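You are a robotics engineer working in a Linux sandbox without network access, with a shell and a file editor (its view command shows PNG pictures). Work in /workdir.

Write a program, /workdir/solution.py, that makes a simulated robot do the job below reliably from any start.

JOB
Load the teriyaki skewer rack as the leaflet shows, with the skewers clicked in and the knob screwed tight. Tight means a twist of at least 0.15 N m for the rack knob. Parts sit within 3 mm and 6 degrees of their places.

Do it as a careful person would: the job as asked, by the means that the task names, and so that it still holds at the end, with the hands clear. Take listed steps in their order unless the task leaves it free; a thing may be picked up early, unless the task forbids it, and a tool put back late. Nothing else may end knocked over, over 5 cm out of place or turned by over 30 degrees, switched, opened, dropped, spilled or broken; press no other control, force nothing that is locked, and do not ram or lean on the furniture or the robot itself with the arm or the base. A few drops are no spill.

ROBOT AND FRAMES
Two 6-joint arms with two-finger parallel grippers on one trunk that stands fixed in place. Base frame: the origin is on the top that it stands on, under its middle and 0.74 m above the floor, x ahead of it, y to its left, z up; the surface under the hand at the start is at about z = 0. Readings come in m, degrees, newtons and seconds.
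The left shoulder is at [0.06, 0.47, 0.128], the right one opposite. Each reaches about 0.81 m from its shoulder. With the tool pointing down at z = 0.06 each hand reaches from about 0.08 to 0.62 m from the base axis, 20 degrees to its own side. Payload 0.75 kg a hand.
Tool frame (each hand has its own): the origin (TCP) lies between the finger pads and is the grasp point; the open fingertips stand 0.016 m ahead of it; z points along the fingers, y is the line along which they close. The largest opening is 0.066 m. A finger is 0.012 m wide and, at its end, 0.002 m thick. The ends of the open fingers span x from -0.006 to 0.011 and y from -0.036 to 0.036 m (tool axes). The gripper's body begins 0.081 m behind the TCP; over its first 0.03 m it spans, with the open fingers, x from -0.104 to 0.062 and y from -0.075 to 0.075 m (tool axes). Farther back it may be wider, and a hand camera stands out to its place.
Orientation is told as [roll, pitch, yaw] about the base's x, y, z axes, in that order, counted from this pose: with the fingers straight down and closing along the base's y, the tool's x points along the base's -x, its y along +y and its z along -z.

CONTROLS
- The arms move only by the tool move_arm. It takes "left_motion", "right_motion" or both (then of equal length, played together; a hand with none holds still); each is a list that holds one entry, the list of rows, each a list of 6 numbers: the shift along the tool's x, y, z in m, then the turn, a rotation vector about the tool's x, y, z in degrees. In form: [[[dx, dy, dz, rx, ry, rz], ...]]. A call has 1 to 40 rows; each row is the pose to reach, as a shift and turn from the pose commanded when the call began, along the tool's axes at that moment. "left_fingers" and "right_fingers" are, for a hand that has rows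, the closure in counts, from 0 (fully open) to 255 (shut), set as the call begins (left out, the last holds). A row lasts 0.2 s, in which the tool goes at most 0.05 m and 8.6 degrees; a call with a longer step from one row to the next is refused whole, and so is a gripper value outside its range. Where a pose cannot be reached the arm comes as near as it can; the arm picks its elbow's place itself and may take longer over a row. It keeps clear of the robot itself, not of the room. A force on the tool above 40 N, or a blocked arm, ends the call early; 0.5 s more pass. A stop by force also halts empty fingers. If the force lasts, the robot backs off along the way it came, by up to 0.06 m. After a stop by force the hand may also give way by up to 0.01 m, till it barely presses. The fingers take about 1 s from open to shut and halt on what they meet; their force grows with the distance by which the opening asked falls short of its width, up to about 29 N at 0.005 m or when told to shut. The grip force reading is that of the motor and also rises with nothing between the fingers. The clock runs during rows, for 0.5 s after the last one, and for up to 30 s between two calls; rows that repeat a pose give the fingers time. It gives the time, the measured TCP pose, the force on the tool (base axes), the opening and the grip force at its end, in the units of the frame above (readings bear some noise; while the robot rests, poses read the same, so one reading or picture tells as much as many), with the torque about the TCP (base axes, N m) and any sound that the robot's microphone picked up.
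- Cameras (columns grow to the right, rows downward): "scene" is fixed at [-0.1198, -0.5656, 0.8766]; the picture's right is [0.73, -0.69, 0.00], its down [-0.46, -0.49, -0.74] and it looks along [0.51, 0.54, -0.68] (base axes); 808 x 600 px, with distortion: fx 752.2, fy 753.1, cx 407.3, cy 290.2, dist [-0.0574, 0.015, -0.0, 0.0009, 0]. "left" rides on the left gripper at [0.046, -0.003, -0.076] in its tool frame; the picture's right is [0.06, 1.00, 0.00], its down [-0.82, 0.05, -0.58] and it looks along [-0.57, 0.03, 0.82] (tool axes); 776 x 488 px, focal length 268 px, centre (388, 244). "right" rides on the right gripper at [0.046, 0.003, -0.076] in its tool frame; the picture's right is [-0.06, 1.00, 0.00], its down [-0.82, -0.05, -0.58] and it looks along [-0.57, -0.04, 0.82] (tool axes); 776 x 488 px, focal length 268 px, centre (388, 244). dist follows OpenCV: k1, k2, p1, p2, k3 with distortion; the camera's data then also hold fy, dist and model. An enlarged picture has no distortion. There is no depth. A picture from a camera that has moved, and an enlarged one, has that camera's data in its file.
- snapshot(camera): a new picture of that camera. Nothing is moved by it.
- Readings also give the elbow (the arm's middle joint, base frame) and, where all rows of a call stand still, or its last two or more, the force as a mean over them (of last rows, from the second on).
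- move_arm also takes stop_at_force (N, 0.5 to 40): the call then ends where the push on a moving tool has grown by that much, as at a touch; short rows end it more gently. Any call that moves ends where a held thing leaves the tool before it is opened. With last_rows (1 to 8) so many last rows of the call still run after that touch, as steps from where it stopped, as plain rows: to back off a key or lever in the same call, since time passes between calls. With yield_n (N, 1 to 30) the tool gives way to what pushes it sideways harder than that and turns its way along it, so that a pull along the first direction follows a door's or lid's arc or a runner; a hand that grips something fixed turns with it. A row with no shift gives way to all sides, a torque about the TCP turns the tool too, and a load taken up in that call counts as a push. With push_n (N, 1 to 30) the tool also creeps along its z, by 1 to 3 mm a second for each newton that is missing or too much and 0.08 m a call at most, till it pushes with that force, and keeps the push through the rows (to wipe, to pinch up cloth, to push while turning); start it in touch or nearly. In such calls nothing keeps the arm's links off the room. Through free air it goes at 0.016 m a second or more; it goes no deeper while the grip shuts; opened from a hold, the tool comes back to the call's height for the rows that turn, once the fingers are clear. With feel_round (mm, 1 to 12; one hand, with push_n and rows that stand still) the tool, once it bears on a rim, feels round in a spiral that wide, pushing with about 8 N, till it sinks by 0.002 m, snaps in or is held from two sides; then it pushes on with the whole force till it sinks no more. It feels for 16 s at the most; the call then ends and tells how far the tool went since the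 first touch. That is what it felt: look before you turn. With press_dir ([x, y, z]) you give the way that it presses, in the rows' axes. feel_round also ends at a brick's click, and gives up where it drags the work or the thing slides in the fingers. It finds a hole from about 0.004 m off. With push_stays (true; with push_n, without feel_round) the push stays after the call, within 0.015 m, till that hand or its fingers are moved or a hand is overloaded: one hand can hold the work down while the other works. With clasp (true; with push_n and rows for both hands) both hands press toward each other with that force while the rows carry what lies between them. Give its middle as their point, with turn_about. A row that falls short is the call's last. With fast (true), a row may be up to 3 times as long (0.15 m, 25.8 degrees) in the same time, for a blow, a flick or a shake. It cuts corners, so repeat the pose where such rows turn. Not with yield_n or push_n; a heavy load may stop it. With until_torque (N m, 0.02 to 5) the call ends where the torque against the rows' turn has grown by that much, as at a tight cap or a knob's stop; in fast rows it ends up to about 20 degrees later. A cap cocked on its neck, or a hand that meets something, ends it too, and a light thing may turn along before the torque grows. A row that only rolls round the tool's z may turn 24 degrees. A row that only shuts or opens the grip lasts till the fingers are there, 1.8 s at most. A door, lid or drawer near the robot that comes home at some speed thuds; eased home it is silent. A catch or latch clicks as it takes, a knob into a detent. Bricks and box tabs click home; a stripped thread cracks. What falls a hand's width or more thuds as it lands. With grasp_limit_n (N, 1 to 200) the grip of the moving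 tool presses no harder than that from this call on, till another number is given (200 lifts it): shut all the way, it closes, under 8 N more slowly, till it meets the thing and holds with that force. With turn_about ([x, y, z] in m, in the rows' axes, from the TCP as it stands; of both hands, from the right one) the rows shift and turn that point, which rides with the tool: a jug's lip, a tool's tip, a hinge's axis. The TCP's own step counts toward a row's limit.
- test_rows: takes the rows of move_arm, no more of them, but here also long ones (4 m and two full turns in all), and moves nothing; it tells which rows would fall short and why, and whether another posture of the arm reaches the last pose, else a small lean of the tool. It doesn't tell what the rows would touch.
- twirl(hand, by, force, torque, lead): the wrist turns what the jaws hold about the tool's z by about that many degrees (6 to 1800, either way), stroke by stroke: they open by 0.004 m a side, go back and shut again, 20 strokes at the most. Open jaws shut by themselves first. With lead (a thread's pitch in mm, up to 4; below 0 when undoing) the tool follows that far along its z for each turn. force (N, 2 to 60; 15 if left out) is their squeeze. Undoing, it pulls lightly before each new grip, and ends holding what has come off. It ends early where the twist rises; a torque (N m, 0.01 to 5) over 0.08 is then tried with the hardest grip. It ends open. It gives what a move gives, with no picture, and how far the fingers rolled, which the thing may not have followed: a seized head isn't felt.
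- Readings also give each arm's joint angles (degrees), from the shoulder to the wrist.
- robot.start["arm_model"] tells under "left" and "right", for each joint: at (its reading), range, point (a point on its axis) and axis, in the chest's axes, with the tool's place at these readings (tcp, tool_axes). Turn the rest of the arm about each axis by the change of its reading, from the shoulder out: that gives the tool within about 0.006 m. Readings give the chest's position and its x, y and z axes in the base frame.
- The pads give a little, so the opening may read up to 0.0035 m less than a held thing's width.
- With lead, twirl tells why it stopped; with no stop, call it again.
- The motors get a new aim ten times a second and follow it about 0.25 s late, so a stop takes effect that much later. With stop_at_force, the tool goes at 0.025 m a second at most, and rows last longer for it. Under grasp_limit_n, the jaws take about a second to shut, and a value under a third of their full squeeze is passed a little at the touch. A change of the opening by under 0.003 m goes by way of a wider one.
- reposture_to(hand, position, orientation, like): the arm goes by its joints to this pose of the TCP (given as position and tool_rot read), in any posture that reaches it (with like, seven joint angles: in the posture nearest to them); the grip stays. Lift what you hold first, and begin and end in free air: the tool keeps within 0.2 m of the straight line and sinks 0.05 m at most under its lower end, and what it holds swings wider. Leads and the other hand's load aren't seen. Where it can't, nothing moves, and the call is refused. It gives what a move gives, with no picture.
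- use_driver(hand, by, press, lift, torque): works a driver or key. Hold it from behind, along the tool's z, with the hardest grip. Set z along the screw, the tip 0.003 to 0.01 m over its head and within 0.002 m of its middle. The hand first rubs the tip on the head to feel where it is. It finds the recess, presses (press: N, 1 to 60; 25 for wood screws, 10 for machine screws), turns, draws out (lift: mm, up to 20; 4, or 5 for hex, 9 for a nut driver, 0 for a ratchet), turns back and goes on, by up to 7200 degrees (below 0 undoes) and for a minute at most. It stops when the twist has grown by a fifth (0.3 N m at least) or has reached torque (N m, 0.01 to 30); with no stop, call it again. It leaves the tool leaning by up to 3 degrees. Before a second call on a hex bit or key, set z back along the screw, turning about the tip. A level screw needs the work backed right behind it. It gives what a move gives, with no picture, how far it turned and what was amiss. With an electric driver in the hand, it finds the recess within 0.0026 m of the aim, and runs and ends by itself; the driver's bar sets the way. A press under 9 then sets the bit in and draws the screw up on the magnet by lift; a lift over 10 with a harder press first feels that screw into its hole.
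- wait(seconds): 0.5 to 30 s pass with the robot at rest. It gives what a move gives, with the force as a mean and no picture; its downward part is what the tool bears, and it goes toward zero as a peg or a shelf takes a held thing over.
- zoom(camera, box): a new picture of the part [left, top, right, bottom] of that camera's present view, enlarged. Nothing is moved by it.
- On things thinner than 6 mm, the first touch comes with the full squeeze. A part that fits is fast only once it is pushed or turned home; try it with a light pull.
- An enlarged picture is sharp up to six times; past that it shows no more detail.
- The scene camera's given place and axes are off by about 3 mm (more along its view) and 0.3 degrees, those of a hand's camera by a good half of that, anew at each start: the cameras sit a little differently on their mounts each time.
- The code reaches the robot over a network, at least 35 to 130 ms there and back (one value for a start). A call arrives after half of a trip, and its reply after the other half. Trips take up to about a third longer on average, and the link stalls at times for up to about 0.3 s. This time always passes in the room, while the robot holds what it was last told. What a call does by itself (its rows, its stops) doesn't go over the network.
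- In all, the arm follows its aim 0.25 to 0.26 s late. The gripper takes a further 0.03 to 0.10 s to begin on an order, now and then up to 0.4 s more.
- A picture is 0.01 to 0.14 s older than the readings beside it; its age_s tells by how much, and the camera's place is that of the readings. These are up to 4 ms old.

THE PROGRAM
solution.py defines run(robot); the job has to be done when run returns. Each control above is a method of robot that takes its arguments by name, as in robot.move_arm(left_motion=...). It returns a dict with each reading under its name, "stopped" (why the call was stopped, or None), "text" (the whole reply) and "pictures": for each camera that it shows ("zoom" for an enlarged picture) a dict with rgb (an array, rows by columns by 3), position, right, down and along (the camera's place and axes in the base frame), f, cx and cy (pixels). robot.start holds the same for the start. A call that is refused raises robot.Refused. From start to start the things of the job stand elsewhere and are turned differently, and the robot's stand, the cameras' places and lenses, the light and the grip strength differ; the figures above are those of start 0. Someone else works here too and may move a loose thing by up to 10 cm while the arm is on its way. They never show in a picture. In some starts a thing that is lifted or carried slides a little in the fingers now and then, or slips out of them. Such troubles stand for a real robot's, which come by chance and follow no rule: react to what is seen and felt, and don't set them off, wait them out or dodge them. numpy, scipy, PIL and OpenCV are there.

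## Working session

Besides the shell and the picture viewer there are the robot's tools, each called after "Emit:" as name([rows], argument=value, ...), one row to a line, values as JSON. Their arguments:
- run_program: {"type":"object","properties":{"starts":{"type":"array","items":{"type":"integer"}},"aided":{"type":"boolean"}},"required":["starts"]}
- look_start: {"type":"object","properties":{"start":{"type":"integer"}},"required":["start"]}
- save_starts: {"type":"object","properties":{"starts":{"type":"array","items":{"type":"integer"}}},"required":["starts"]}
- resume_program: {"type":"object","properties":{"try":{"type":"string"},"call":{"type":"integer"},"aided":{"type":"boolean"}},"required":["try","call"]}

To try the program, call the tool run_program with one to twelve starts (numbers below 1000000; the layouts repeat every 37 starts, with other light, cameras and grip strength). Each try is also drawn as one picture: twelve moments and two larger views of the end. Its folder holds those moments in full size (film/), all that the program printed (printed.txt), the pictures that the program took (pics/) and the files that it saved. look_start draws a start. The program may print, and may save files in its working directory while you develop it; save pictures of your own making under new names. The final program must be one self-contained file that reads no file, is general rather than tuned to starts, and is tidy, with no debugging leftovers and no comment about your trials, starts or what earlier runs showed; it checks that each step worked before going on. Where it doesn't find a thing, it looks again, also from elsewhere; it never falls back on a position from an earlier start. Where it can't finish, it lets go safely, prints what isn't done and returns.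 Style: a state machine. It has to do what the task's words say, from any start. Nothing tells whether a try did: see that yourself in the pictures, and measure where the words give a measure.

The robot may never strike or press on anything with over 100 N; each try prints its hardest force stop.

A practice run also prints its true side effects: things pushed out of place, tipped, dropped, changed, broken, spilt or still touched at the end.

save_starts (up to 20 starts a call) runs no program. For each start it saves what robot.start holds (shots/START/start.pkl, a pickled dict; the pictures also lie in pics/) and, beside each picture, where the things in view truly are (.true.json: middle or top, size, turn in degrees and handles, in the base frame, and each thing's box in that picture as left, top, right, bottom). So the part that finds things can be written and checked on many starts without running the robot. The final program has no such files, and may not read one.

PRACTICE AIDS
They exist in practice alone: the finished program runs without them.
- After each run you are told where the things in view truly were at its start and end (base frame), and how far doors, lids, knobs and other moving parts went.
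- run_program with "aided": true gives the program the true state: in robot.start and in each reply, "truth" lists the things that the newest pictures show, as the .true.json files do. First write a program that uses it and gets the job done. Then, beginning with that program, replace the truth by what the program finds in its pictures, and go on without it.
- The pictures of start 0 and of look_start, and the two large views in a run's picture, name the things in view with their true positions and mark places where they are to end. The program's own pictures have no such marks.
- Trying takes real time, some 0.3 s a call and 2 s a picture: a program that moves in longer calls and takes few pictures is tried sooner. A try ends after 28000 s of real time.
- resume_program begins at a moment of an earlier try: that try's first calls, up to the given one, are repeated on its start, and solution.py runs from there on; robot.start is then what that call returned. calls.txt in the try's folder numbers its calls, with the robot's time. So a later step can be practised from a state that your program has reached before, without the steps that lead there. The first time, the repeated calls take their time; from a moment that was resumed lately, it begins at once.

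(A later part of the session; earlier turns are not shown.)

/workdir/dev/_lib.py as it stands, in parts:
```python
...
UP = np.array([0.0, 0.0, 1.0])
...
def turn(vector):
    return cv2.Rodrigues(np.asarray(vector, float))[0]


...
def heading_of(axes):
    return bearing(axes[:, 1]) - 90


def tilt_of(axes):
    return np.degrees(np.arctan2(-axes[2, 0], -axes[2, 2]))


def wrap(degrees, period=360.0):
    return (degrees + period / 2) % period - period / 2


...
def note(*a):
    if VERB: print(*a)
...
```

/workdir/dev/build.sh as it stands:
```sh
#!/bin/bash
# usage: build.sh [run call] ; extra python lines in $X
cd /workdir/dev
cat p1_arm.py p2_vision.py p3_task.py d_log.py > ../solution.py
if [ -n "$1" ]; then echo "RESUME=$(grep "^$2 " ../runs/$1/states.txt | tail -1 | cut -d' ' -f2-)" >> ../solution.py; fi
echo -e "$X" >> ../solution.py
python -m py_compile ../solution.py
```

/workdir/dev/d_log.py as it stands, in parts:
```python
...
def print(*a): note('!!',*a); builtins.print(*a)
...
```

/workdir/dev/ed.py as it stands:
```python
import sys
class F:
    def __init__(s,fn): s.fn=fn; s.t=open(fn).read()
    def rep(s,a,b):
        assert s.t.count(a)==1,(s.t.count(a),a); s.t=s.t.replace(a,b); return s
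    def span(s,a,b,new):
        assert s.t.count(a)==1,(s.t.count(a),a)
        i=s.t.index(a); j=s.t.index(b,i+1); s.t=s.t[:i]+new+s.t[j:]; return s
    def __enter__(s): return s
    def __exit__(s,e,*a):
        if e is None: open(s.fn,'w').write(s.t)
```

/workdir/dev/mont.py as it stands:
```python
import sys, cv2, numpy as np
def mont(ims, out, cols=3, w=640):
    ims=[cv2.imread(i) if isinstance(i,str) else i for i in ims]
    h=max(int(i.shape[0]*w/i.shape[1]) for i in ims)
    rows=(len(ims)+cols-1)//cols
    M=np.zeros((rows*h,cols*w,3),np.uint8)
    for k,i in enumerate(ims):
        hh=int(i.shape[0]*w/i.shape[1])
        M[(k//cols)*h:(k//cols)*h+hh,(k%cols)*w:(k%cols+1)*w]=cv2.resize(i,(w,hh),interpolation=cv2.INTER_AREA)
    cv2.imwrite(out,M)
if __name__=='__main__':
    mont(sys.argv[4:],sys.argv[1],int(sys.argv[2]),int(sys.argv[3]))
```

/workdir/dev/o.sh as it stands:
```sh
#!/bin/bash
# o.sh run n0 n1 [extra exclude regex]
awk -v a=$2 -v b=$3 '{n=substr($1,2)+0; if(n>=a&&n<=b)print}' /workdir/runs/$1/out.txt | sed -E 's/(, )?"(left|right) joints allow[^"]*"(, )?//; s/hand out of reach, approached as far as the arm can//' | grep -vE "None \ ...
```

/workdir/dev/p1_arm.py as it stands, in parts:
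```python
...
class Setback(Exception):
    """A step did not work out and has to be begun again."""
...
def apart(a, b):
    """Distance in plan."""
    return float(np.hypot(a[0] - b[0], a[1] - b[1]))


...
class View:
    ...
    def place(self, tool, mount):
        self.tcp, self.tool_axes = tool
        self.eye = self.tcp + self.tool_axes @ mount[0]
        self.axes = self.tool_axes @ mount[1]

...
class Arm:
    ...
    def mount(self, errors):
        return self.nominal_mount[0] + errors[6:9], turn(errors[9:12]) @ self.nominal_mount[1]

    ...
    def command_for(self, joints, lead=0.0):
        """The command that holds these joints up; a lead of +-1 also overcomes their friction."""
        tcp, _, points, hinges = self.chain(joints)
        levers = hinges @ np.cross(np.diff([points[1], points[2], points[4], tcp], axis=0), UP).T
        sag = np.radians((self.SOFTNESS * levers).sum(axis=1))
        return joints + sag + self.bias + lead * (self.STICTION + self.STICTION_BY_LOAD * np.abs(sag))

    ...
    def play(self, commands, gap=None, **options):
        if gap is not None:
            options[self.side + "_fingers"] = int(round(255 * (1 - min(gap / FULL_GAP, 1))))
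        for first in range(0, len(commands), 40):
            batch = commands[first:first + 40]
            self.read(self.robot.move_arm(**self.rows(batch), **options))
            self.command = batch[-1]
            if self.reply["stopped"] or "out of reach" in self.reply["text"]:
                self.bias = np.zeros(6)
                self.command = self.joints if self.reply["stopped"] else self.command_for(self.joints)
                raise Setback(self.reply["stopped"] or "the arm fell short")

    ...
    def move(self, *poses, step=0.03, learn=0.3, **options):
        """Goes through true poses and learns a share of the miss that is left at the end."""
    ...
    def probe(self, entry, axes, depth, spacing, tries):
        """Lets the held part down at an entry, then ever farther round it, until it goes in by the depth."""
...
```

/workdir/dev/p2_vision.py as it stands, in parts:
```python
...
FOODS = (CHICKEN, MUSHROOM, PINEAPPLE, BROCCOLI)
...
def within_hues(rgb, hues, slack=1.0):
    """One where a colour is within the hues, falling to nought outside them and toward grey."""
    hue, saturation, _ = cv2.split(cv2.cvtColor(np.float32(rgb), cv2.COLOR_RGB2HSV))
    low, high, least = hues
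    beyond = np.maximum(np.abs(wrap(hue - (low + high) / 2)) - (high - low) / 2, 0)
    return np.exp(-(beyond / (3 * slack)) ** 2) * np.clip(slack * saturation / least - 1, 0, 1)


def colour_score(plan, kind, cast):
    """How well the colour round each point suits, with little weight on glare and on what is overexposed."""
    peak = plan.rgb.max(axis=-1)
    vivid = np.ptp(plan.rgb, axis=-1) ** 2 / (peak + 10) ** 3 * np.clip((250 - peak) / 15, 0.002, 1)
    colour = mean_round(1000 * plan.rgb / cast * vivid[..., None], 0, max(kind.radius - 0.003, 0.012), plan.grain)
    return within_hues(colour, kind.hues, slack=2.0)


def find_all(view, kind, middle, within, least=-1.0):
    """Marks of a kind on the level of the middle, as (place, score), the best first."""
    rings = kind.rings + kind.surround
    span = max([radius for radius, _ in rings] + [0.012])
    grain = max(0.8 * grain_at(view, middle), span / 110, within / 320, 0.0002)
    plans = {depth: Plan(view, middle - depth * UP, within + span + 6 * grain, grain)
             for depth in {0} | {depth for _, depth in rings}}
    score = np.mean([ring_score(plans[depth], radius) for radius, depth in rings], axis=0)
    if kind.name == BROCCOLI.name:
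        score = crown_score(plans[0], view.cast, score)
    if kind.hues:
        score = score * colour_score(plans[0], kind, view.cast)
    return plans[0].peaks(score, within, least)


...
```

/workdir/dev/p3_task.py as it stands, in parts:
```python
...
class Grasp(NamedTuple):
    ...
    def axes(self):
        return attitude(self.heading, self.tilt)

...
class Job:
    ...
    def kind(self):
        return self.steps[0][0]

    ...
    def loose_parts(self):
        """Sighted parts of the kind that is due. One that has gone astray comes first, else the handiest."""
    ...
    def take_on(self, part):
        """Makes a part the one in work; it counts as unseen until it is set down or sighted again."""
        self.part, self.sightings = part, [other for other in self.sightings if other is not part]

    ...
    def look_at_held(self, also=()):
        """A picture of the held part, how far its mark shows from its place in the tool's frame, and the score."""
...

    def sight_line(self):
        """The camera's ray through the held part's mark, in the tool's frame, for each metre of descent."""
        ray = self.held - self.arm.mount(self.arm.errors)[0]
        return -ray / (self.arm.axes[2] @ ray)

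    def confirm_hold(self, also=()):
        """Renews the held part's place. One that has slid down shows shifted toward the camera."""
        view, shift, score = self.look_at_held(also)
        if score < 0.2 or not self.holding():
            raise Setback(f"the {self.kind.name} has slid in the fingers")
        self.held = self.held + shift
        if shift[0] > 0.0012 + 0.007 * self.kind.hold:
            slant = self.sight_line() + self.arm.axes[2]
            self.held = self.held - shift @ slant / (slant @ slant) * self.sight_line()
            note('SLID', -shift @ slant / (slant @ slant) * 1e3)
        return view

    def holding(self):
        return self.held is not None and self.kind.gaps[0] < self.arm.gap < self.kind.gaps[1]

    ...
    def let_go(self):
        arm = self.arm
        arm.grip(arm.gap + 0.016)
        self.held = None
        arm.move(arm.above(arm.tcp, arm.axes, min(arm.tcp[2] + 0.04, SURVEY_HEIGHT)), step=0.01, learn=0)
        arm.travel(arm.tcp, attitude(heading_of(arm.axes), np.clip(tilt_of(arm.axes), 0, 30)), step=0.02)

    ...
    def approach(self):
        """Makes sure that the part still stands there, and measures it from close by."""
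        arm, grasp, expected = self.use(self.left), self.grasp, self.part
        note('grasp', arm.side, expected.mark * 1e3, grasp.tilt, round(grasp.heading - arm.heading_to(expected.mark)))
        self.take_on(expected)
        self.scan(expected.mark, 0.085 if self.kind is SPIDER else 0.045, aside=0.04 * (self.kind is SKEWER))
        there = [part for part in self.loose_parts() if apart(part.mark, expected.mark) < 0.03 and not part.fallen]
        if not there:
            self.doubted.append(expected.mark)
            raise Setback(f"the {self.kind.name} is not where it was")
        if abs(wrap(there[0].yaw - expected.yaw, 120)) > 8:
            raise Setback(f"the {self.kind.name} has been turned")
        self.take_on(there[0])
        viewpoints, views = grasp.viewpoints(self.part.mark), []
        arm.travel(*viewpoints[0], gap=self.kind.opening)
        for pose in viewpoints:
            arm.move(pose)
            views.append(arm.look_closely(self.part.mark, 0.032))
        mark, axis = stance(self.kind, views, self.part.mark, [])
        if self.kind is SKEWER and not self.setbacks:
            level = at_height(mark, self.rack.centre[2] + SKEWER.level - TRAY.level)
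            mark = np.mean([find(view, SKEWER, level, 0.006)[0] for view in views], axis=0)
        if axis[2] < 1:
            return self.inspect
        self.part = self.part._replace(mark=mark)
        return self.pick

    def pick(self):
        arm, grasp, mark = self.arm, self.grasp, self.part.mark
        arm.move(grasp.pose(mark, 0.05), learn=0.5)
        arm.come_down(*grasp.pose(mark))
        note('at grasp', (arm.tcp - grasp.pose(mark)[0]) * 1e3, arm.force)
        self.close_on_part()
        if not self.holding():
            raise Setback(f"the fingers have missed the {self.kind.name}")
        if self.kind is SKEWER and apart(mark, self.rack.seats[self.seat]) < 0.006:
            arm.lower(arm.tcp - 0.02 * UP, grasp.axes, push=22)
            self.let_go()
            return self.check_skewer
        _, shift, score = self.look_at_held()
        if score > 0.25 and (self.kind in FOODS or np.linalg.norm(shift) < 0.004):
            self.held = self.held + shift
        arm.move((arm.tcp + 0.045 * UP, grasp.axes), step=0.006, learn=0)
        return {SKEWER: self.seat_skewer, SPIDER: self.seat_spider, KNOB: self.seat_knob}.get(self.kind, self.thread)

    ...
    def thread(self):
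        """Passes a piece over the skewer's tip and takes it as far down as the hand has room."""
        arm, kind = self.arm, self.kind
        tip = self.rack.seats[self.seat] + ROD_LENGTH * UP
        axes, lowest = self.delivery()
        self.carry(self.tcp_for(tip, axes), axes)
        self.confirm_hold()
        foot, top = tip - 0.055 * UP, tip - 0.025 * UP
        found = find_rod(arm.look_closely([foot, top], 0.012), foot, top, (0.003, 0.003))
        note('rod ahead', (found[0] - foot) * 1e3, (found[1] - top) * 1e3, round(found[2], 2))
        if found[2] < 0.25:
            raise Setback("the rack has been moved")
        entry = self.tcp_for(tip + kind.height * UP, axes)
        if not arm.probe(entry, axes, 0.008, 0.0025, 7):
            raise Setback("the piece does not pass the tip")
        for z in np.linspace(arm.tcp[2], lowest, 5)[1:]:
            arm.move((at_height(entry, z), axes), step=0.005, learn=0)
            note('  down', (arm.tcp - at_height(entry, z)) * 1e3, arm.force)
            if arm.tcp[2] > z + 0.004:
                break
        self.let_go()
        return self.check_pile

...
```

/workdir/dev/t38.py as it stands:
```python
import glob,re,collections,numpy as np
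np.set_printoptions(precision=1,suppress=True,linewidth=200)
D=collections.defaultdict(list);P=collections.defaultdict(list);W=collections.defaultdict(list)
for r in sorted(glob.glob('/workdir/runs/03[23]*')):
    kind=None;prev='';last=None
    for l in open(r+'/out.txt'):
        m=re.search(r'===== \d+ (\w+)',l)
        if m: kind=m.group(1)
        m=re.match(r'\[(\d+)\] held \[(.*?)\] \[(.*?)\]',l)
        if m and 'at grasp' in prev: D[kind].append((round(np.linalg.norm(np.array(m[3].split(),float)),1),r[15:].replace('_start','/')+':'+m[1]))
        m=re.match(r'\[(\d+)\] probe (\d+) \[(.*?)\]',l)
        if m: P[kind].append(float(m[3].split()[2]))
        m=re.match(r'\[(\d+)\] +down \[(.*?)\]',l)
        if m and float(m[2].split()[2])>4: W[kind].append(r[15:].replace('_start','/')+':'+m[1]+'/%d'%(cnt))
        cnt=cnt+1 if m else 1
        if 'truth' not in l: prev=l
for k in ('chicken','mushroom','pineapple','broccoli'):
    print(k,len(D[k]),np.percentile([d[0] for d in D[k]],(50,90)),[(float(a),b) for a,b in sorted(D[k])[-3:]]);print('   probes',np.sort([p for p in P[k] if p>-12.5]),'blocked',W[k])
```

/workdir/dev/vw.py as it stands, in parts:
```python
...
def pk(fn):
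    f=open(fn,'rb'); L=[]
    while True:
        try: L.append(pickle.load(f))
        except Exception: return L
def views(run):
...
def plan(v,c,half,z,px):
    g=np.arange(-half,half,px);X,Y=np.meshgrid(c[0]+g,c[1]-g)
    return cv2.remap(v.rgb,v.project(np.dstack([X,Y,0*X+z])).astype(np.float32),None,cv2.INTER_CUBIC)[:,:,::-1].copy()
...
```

```bash
cd /workdir/dev; ls ../runs | grep 033; H=22 ./o.sh 033_start189 1066 1135; echo; H=22 ./o.sh 033_start196 1095 1160; python t38.py
```

```text
033_start185
033_start186
033_start187
033_start188
033_start189
033_start190
033_start191
033_start192
033_start193
033_start194
033_start195
033_start196
[1069] fit [450.17 -35.87 27.1 ] tilt 19 52 0.74
[1069] measure broccoli [450.58 -36.11 43.1 ] [0.76 0.76] 0.05
[1069] measure broccoli [450.43 -36.05 42.96] [0.76 0.71] 0.04
[1074] at grasp [ 0.36 0.28 -0.05] [ 0.7 -1.1 2.3]
[1077] truth broccoli crown [457. -27. 33.] [-5.19 9.51 8.76] tilt 0 yaw 122
[1077] held [ 0.13 -0. -1.66] [-6.78 0.45 3.93] 0.58 0.0369
[1081] truth broccoli crown [387. 97. 225.] [4. 9.12 9.05] tilt 0 yaw 122
[1081] held [-6.65 0.45 2.27] [-1.31 0.48 0.76] 0.67 0.0369
[1082] truth broccoli crown [387. 97. 225.] [4. 9.12 9.05] tilt 0 yaw 122
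[1082] rod ahead [0.29 0.28 0. ] [0.29 0.28 0. ] 0.7
[1108] lags -0.3/2 -1.5/2 -0.8/-1 -1.4/2 0.3/2 -0.6/3 1.3/2 3.4/6 3.7/6 5.4/9
[1108] probe 0 [ 3.31 0.52 -9.59] [ 2.2 -0.9 9.4]
[1113] >> move_arm None ['heard: thud']
[1118] pile [-0.4 4.6 0. ] 0.0
[1120] pile [ 0. -6. 0.] 0.0
[1122] pile [-2.2 5.4 0. ] 0.0
[1122] !! check_pile: the broccoli is not on its skewer
[1122] -- recover
[1126] -- sight_rack
[1132] rack [357.05 136.98 29.67] -0.57 1.67

[1102] at grasp [ 0.28 -0.52 0.32] [ 5.8 -8.8 -1.8]
[1105] truth broccoli crown [419. -84. 31.] [ 1.26 -0.34 8.81] tilt 1 yaw -126
[1105] held [-1.76 0. -4.51] [-6.75 1.31 3.89] 0.52 0.0424
[1109] truth broccoli crown [299. 152. 221.] [0.51 0.6 8.91] tilt 1 yaw -127
[1109] held [-8.51 1.31 -0.62] [-0.07 0.15 0.04] 0.44 0.0424
[1110] truth broccoli crown [299. 152. 221.] [0.51 0.6 8.9 ] tilt 1 yaw -127
[1110] rod ahead [0. 0. 0.] [-0.15 -0.13 0. ] 0.62
[1122] lags 0.5/3 -0.8/2 0.6/2 -0.5/2 0.4/4 2.4/7 4.6/7 6.6/10
[1122] probe 0 [ 0.17 -1.87 -6.2 ] [-1.7 1.1 10.5]
[1134] lags -0.1/2 0.2/3 0.5/2 -0.1/2 -0.3/2 0.6/2 3.1/7 5.0/8
[1134] probe 1 [-0.43 0.33 -6.01] [-0.1 1.3 8.5]
[1148] lags 0.0/2 1.1/1 -0.9/3 1.0/1 -0.0/2 -0.1/2 1.5/3 0.9/2 2.1/3 2.0/4
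[1148] probe 2 [ 1.09 -4.09 -12.99] [ 2. -1. 4.1]
[1156] pile [ 3.27 -3.37 0. ] 0.52
[1156] ===== 3 broccoli 2 setbacks 0 clock 1502.6 real 1853
[1156] -- inspect
[1159] truth broccoli crown [ 422. -156. 29.] tilt 0
chicken 147 [1.4 2.5] [(3.6, '32/85:393'), (3.7, '33/186:401'), (4.3, '32/83:267')]
   probes [-12.3 -12.2 -12.1 -12.1 -12.  -10.9  -3.4   4.8   5.7   6.9] blocked ['33/194:362/1']
mushroom 74 [1.6 3. ] [(3.7, '32/85:842'), (3.8, '32/82:657'), (3.8, '32/85:894')]
   probes [] blocked []
pineapple 81 [1.6 2.7] [(3.1, '32/82:1219'), (3.4, '32/3:1005'), (3.4, '33/185:783')]
   probes [-12.3 -12.2 -11.9] blocked []
broccoli 81 [2.2 4.4] [(7.8, '33/189:1077'), (7.9, '33/196:1105'), (8.6, '32/41:2642')]
   probes [-12.4 -12.2  -9.9  -9.6  -6.2  -6. ] blocked ['32/41:1921/1', '32/41:2665/1', '32/74:1321/1', '32/85:1662/3', '33/196:1150/2']
```

```bash
cd /workdir/dev; cat pm.py; sed -n 1,40p vw.py; grep -A2 -B3 "at grasp" ../runs/033_start196/out.txt | grep -A5 "measure broccoli" | cut -c1-150 | head -40; python pm.py 3 500 033_start189:1077,1081 033_start196:1105,1109 032_start41:2642
```

```text
# pm.py cols width run:n,n run:n ...
from vw import *
ims=[]
for a in sys.argv[3:]:
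    run,ns=a.split(':');ns=eval('[%s]'%ns)
    for v in views(run):
        if v.n in ns:
            im=bgr(v);cv2.putText(im,'%s/%d'%(run.split('start')[1],v.n),(5,35),0,1.2,(0,255,255),2);ims.append(im)
mont(ims,'/workdir/pics/m1.png',int(sys.argv[1]),int(sys.argv[2]))
import pickle, glob, os, sys
from mont import mont
_src=''.join(open('/workdir/dev/'+f).read() for f in ('p1_arm.py','p2_vision.py','p3_task.py') if os.path.exists('/workdir/dev/'+f))
open('/workdir/dev/_lib.py','w').write(_src+'\ndef note(*a):\n    if VERB: print(*a)\nVERB=[]\n')
from _lib import *
np.set_printoptions(precision=2,suppress=True,linewidth=170)
class LV(View):
    def __init__(s): pass
    @property
    def rgb(s):
        if '_rgb' not in s.__dict__: s._rgb=np.ascontiguousarray(cv2.imread(s.file)[:,:,::-1])
        return s._rgb
def pk(fn):
    f=open(fn,'rb'); L=[]
    while True:
        try: L.append(pickle.load(f))
        except Exception: return L
def views(run):
    run='/workdir/runs/'+run
    files=sorted(glob.glob(run+'/pics/*.png'),key=lambda s:int(os.path.basename(s).split('_')[0]))
    files=[x for x in files if not os.path.basename(x).startswith('000_')]
    ns=[n for n,name,kw,d,dt in pk(run+'/log.pkl') if name in('zoom','snapshot')]
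    if len(files)!=len(ns): print('warning',len(files),len(ns))
    fm=dict(zip(ns,files[max(0,len(files)-len(ns)):]));V=[]
    for d in pk(run+'/views.pkl'):
        v=LV();v.__dict__.update(d);v.file=fm.get(d['n']);V.append(v)
    return V
def fake(v):
    a=Arm.__new__(Arm);a.shoulder=np.array([.06,.47 if v.side=='left' else -.47,.128]);a.nominal_mount=v.nominal;return a
def replace(v,e):
    a=fake(v);v.place(a.true_pose(v.joints,e),a.mount(e))
def plan(v,c,half,z,px):
    g=np.arange(-half,half,px);X,Y=np.meshgrid(c[0]+g,c[1]-g)
    return cv2.remap(v.rgb,v.project(np.dstack([X,Y,0*X+z])).astype(np.float32),None,cv2.INTER_CUBIC)[:,:,::-1].copy()
def bgr(v): return v.rgb[:,:,::-1].copy()
def dots(im,px,col=(0,255,0),r=1):
    for p in np.reshape(px,(-1,2)):
        if np.abs(p).max()<1e4: cv2.circle(im,tuple(int(x) for x in np.round(p*16)),int(r*16),col,-1 if r<3 else 1,cv2.LINE_AA,4)
import re,json
def tour_views(run):
[1026] measure broccoli [412.76 -13.43  44.73] [0.78 0.72] 0.02
[1026] measure broccoli [412.6  -13.23  44.76] [0.77 0.72] 0.07
[1035] at grasp [-0.09 -0.51 -0.42] [ 0.3 -1.8  3. ]
[1038]    truth broccoli crown [410. -12.  29.] [ 1.86 -1.77 10.47] tilt 0 yaw -177
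[1038] held [-1.63  0.   -4.87] [-0.29 -0.59  0.08] 0.69 0.0382
--
[1086] fit [420.34 -86.82  28.05] tilt 20 -71 0.72
[1086] measure broccoli [418.51 -84.73  45.72] [0.64 0.62] 0.04
[1086] measure broccoli [418.63 -85.15  45.04] [0.58 0.56] 0.02
[1102] at grasp [ 0.28 -0.52  0.32] [ 5.8 -8.8 -1.8]
[1105]    truth broccoli crown [419. -84.  31.] [ 1.26 -0.34  8.81] tilt 1 yaw -126
[1105] held [-1.76  0.   -4.51] [-6.75  1.31  3.89] 0.52 0.0424
--
[1224] fit [272.33 -23.21  26.56] tilt 13 -51 0.34
[1224] measure broccoli [271.75 -21.45  45.6 ] [0.75 0.77] 0.06
[1224] measure broccoli [271.77 -21.48  45.55] [0.75 0.76] 0.05
[1229] at grasp [-1.05 -0.17 -0.48] [ 3.1 -5.3  0.8]
[1232]    truth broccoli crown [269. -21.  29.] [ 0.52 -2.73 11.29] tilt 0 yaw -46
[1232] held [-1.72  0.   -4.9 ] [ 0.02 -1.12 -0.  ] 0.64 0.0356
--
[1264] seen sp(443,472)
```

View /workdir/pics/m1.png

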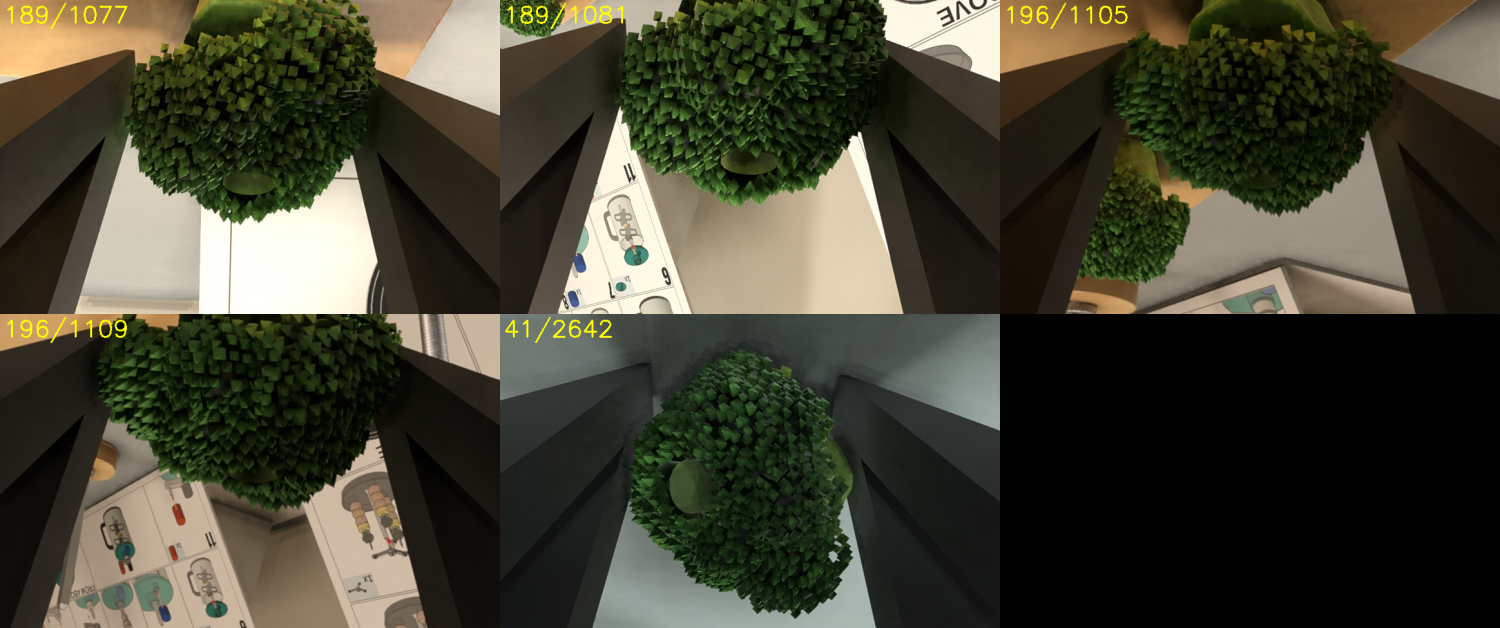

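```bash
cd /workdir/dev; cat > t39.py <<'E'
from vw import *
import collections
R=collections.defaultdict(list)
for r in sorted(glob.glob('/workdir/runs/03[23]*')):
    name=os.path.basename(r)
    L=pk(r+'/log.pkl');T={n:d.get('truth') for n,nm,kw,d,dt in L}
    V=pk(r+'/views.pkl')
    H={}
    for l in open(r+'/out.txt'):
        m=re.match(r'\[(\d+)\] held \[(.*?)\] \[(.*?)\] (\S+)',l)
        if m: H[int(m[1])]=(np.array(m[2].split(),float),np.array(m[3].split(),float),float(m[4]))
    for a,b,c in zip(V,V[1:],V[2:]):
        if b['by']=='look_at_held' and b['state']=='pick' and b['kind'] in('chicken','mushroom','pineapple','broccoli') and T.get(a['n']) and T.get(b['n']):
            f=lambda n,p:min([t for t in T[n] if 'centre' in t],key=lambda t:np.linalg.norm(t['centre']-p))
            t0,t1=f(a['n'],b['tcp']),f(b['n'],b['tcp'])
            A=turn(UP*np.radians(heading_of(b['tool_axes'])))
            d=(np.array(t1['centre'])-t0['centre'])@A*1e3
            s=(b['tool_axes']@H[b['n']][1])@A
            R[b['kind']].append((round(tilt_of(b['tool_axes'])),*d,*s[:2],t1.get('tilt') or 0,H[b['n']][2],int(name.split('start')[1]),b['n']))
pickle.dump(dict(R),open('t39.pkl','wb'))
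for k,x in R.items():
    x=np.array(x)
    for lo,hi in((0,19),(19,27),(27,40)):
        y=x[(x[:,0]>=lo)&(x[:,0]<hi)&(x[:,6]<8)]
        if len(y): print(k,lo,len(y),'true ahead sd',y[:,1].std().round(2),y[:,1].mean().round(2),'up',y[:,3].mean().round(2),y[:,3].std().round(2),'seen ahead',y[:,4].mean().round(2),y[:,4].std().round(2),'seen-true',(y[:,4]-y[:,1]).mean().round(2),(y[:,4]-y[:,1]).std().round(2))
x=np.array(R['broccoli']);print(x[np.argsort(-abs(x[:,4]))][:14])
E
python t39.py
```

```text
chicken 0 147 true ahead sd 0.8 0.26 up 0.02 0.14 seen ahead 0.09 1.35 seen-true -0.17 1.15
mushroom 0 56 true ahead sd 0.77 0.1 up 0.18 0.43 seen ahead -0.03 1.62 seen-true -0.14 1.64
mushroom 19 6 true ahead sd 0.76 -0.04 up 0.0 0.0 seen ahead -0.72 1.71 seen-true -0.68 1.57
mushroom 27 11 true ahead sd 0.8 0.14 up 0.45 0.5 seen ahead 0.95 1.61 seen-true 0.81 1.77
pineapple 0 59 true ahead sd 0.74 0.2 up 0.07 0.25 seen ahead 0.04 1.39 seen-true -0.15 1.44
pineapple 19 13 true ahead sd 0.73 0.13 up 0.38 0.49 seen ahead 0.4 1.53 seen-true 0.27 1.3
pineapple 27 6 true ahead sd 0.64 0.56 up 0.33 0.47 seen ahead -0.17 1.28 seen-true -0.72 1.06
broccoli 0 59 true ahead sd 0.89 0.12 up 0.15 0.36 seen ahead 0.18 1.99 seen-true 0.06 1.74
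broccoli 19 5 true ahead sd 0.6 0.32 up 0.0 0.0 seen ahead 0.62 1.37 seen-true 0.31 1.54
broccoli 27 15 true ahead sd 0.79 0.41 up 0.8 1.05 seen ahead 1.94 3.1 seen-true 1.52 2.82
[[  30.      1.04   -0.96    4.      7.84    0.45    0.      0.58  189.   1077.  ]
 [  30.      1.6     2.54    2.      7.79    1.31    1.      0.52  196.   1105.  ]
 [  30.      1.29    3.92    1.      6.56    2.46    0.      0.5    85.   1640.  ]
 [  30.      0.22    2.22    1.      4.68    2.33    1.      0.52  190.   1090.  ]
 [  15.      1.38    0.29    1.      4.4     0.63    2.      0.72  187.    966.  ]
 [  15.     -0.16   -1.41    0.     -4.24    0.98    0.      0.69   83.   1915.  ]
 [  15.     -0.1     2.23    0.      4.1     2.2     0.      0.72  121.   2132.  ]
 [  15.      0.      0.      0.     -4.08    0.38    0.      0.73    3.   1659.  ]
 [  15.      2.61   -1.09    0.      3.27    0.26    1.      0.6    82.   1509.  ]
 [  15.      1.32    0.5     0.      3.17   -0.09    0.      0.64  190.   1207.  ]
 [  15.      1.3     0.55    0.      3.11    0.46    0.      0.6     7.   1941.  ]
 [  15.      0.94   -0.35    0.      3.03    0.11    0.      0.66  187.   1123.  ]
 [  15.      1.68    3.19    1.      2.79    2.57    1.      0.74    7.   1453.  ]
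 [  15.     -0.85   -2.88    0.     -2.75   -1.12    0.      0.64   83.   2022.  ]]
```

```bash
cd /workdir/dev; cat > t40.py <<'E'
from vw import *
import collections
R=collections.defaultdict(list)
for r in sorted(glob.glob('/workdir/runs/03[23]*')):
    name=os.path.basename(r)
    L=pk(r+'/log.pkl');T={n:d.get('truth') for n,nm,kw,d,dt in L}
    V=pk(r+'/views.pkl')
    H={}
    for l in open(r+'/out.txt'):
        m=re.match(r'\[(\d+)\] held \[(.*?)\] \[(.*?)\] (\S+)',l)
        if m: H[int(m[1])]=(np.array(m[2].split(),float),np.array(m[3].split(),float),float(m[4]))
    for a,b,c,e in zip(V,V[1:],V[2:],V[3:]):
        if a['by']=='look_at_held' and a['state']=='pick' and c['by']=='thread' and e['by']=='on_pile' and e['state']=='check_pile' and T.get(c['n']) and T.get(e['n']):
            f=lambda n,p:min([t for t in T[n] if 'centre' in t],key=lambda t:np.linalg.norm(t['centre']-p))
            t0,t1=f(c['n'],c['tcp']),f(e['n'],e['args'][0]-.012*UP)
            if t0['name']!=t1['name'] or (t1.get('tilt') or 0)>8 or abs(wrap(t0['yaw']-t1['yaw']))>10 or H[b['n']][1][0]>1.2: continue
            A=turn(UP*np.radians(heading_of(c['tool_axes'])))
            true=(np.array(t0['centre'])-t1['centre'])@A*1e3
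            held=H[b['n']][0]+H[b['n']][1]
            pred=((c['tcp']-c['args'][0][0])*1e3+c['tool_axes']@held)@A
            s=(c['tool_axes']@(held-H[a['n']][0]))@A
            R[a['kind']].append((round(tilt_of(c['tool_axes'])),*(true-pred)[:2],*s[:2],int(name.split('start')[1]),a['n']))
for k,x in R.items():
    x=np.array(x)
    for lo,hi in((0,19),(19,40)):
        y=x[(x[:,0]>=lo)&(x[:,0]<hi)]
        if len(y)>3:
            for i in(0,1):
                p=np.polyfit(y[:,3+i],y[:,1+i],1);print(k,lo,len(y),'xy'[i],'err mean/sd',y[:,1+i].mean().round(2),y[:,1+i].std().round(2),'fit',p,'resid',(y[:,1+i]-np.polyval(p,y[:,3+i])).std().round(2))
E
python t40.py
```

```text
chicken 0 122 x err mean/sd -0.03 1.17 fit [ 0.03 -0.03] resid 1.17
chicken 0 122 y err mean/sd 0.08 1.04 fit [0.41 0.01] resid 0.94
mushroom 0 45 x err mean/sd -0.27 0.9 fit [ 0.01 -0.27] resid 0.9
mushroom 0 45 y err mean/sd -0.14 1.11 fit [ 0.12 -0.15] resid 1.1
mushroom 19 14 x err mean/sd -0.57 1.68 fit [-0.67 -0.41] resid 1.32
mushroom 19 14 y err mean/sd -0.16 0.89 fit [ 0.5  -0.26] resid 0.68
pineapple 0 43 x err mean/sd -0.1 1.13 fit [ 0.24 -0.09] resid 1.09
pineapple 0 43 y err mean/sd 0.19 1.01 fit [0.3  0.16] resid 0.96
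pineapple 19 17 x err mean/sd -0.42 1.19 fit [-0.1  -0.42] resid 1.18
pineapple 19 17 y err mean/sd -0.07 0.75 fit [-0.03 -0.06] resid 0.74
broccoli 0 48 x err mean/sd -0.41 1.14 fit [-0.06 -0.4 ] resid 1.13
broccoli 0 48 y err mean/sd 0.08 0.98 fit [-0.15  0.05] resid 0.96
broccoli 19 14 x err mean/sd -1.76 2.62 fit [-0.58 -1.01] resid 2.09
broccoli 19 14 y err mean/sd 0.47 1.22 fit [0.16 0.29] resid 1.2
```

```bash
cd /workdir/dev; grep -h "out of reach" ../runs/033*/out.txt | sed -E 's/(, )?"(left|right) joints allow[^"]*"(, )?//' | cut -c1-260 | head -8; H=30 W=170 ./o.sh 033_start188 1180 1500
```

```text
[328]   >> move_arm None ["left hand out of reach, approached as far as the arm can: row 1 (row 1: the arm would meet the robot's body; short by 0.003 m and 0.0 degrees)"]
[331]   >> move_arm None ["left hand out of reach, approached as far as the arm can: row 2 (row 2: the arm would meet the robot's body; short by 0.003 m and 1.0 degrees)"]
[1183] pile [ 0. -6. 0.] 0.0
[1185] pile [ 0. -6. 0.] 0.0
[1187] pile [ 0. -6. 0.] 0.0
[1187] -- search
[1190] seen br(281,-10) kn(225,111)
[1192] seen br(281,-11)
[1194] seen br(283,-11)
[1196] seen 
[1199] seen br(288,-13)
[1201] seen kn(232,109) br(289,-13)
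[1204] seen 
[1206] seen 
[1209] seen 
[1211] seen 
[1213] seen kn(248,123)
[1215] seen 
[1217] seen 
[1219] seen 
[1221] seen 
[1223] seen 
[1225] seen sp(429,468)
[1227] seen sp(430,469)
[1227] ===== 3 broccoli 2 setbacks 3 clock 1645.1 real 1961
[1229] grasp left [288.97 -12.84 45. ] 15 -50
[1231] seen br*(290,-15)
[1231] !! approach: the broccoli is not where it was
[1231] -- recover
[1235] -- sight_rack
[1241] rack [402.45 146.62 30.16] 0.43 1.53
[1255] pile [ 0. -6. 0.] 0.0
```

```bash
cd /workdir/dev; cat > e20.py <<'E'
from ed import F
with F('p1_arm.py') as f:
    f.rep('''            if self.reply["stopped"] or "out of reach" in self.reply["text"]:
''','''            lag = np.abs(self.command - self.command_for(self.joints)).max()
            if self.reply["stopped"] or ("out of reach" in self.reply["text"] and lag > 0.03):
''')
with F('p2_vision.py') as f:
    f.rep('def colour_score(plan, kind, cast):','def colour_score(plan, hues, radius, cast):')
    f.rep('''0, max(kind.radius - 0.003, 0.012), plan.grain)
    return within_hues(colour, kind.hues, slack=2.0)''','''0, radius, plan.grain)
    return within_hues(colour, hues, slack=2.0)''')
    f.rep('colour_score(plans[0], kind, view.cast)','colour_score(plans[0], kind.hues, max(span - 0.003, 0.012), view.cast)')
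with F('p3_task.py') as f:
    f.rep('''        there = [part for part in self.loose_parts() if apart(part.mark, expected.mark) < 0.03 and not part.fallen]
''','''        there = [part for part in self.loose_parts()
                 if apart(part.mark, expected.mark) < 0.03 and (self.kind in FOODS or not part.fallen)]
''')
    f.rep('''        self.take_on(there[0])
''','''        self.take_on(there[0]._replace(fallen=False))
''')
    f.span('    def sight_line(self):','    def holding(self):','''    def shift_held(self, shift, upright):
        """Moves the held part's place to where it shows; a share of that comes from sliding up or down."""
        self.held = self.held + shift
        ray = self.held - self.arm.mount(self.arm.errors)[0]
        ray = -ray / (self.arm.axes[2] @ ray)
        slant = ray + self.arm.axes[2]
        self.held = self.held - upright * (shift @ slant) / (slant @ slant) * ray
        if upright == 1: note('SLID', -shift @ slant / (slant @ slant) * 1e3)  # note

    def confirm_hold(self, also=()):
        """Renews the held part's place. One that has slid down shows shifted toward the camera."""
        view, shift, score = self.look_at_held(also)
        if score < 0.2 or not self.holding():
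            raise Setback(f"the {self.kind.name} has slid in the fingers")
        self.shift_held(shift, shift[0] > 0.0012 + 0.007 * self.kind.hold)
        return view

''')
    f.rep('''            self.held = self.held + shift
        arm.move((arm.tcp + 0.045''','''            self.shift_held(shift, (self.kind in FOODS) * (grasp.tilt - self.kind.tilts[0]) / 20)
        arm.move((arm.tcp + 0.045''')
    f.rep('arm.probe(entry, axes, 0.008, 0.0025, 7)','arm.probe(entry, axes, 0.0105, 0.0025, 7)')
    f.rep('''                break
        self.let_go()
        return self.check_pile''','''                break
        if arm.tcp[2] > entry[2] - 0.02:
            raise Setback("the piece sticks on the tip")
        self.let_go()
        return self.check_pile''')
E
python e20.py; grep -n "sight_line" p3_task.py; grep "===== 1 " ../runs/033_start196/out.txt ../runs/033_start189/out.txt | head -4; X="" ./build.sh
```

```text
../runs/033_start196/out.txt:[1331] ===== 1 knob None setbacks 0 clock 1724.7 real 2158
../runs/033_start196/out.txt:[1558] ===== 1 knob None setbacks 2 clock 1976.4 real 2651
../runs/033_start189/out.txt:[2471] ===== 1 knob None setbacks 0 clock 3568.2 real 3826
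../runs/033_start189/out.txt:[2667] ===== 1 knob None setbacks 2 clock 3784.0 real 4139
```

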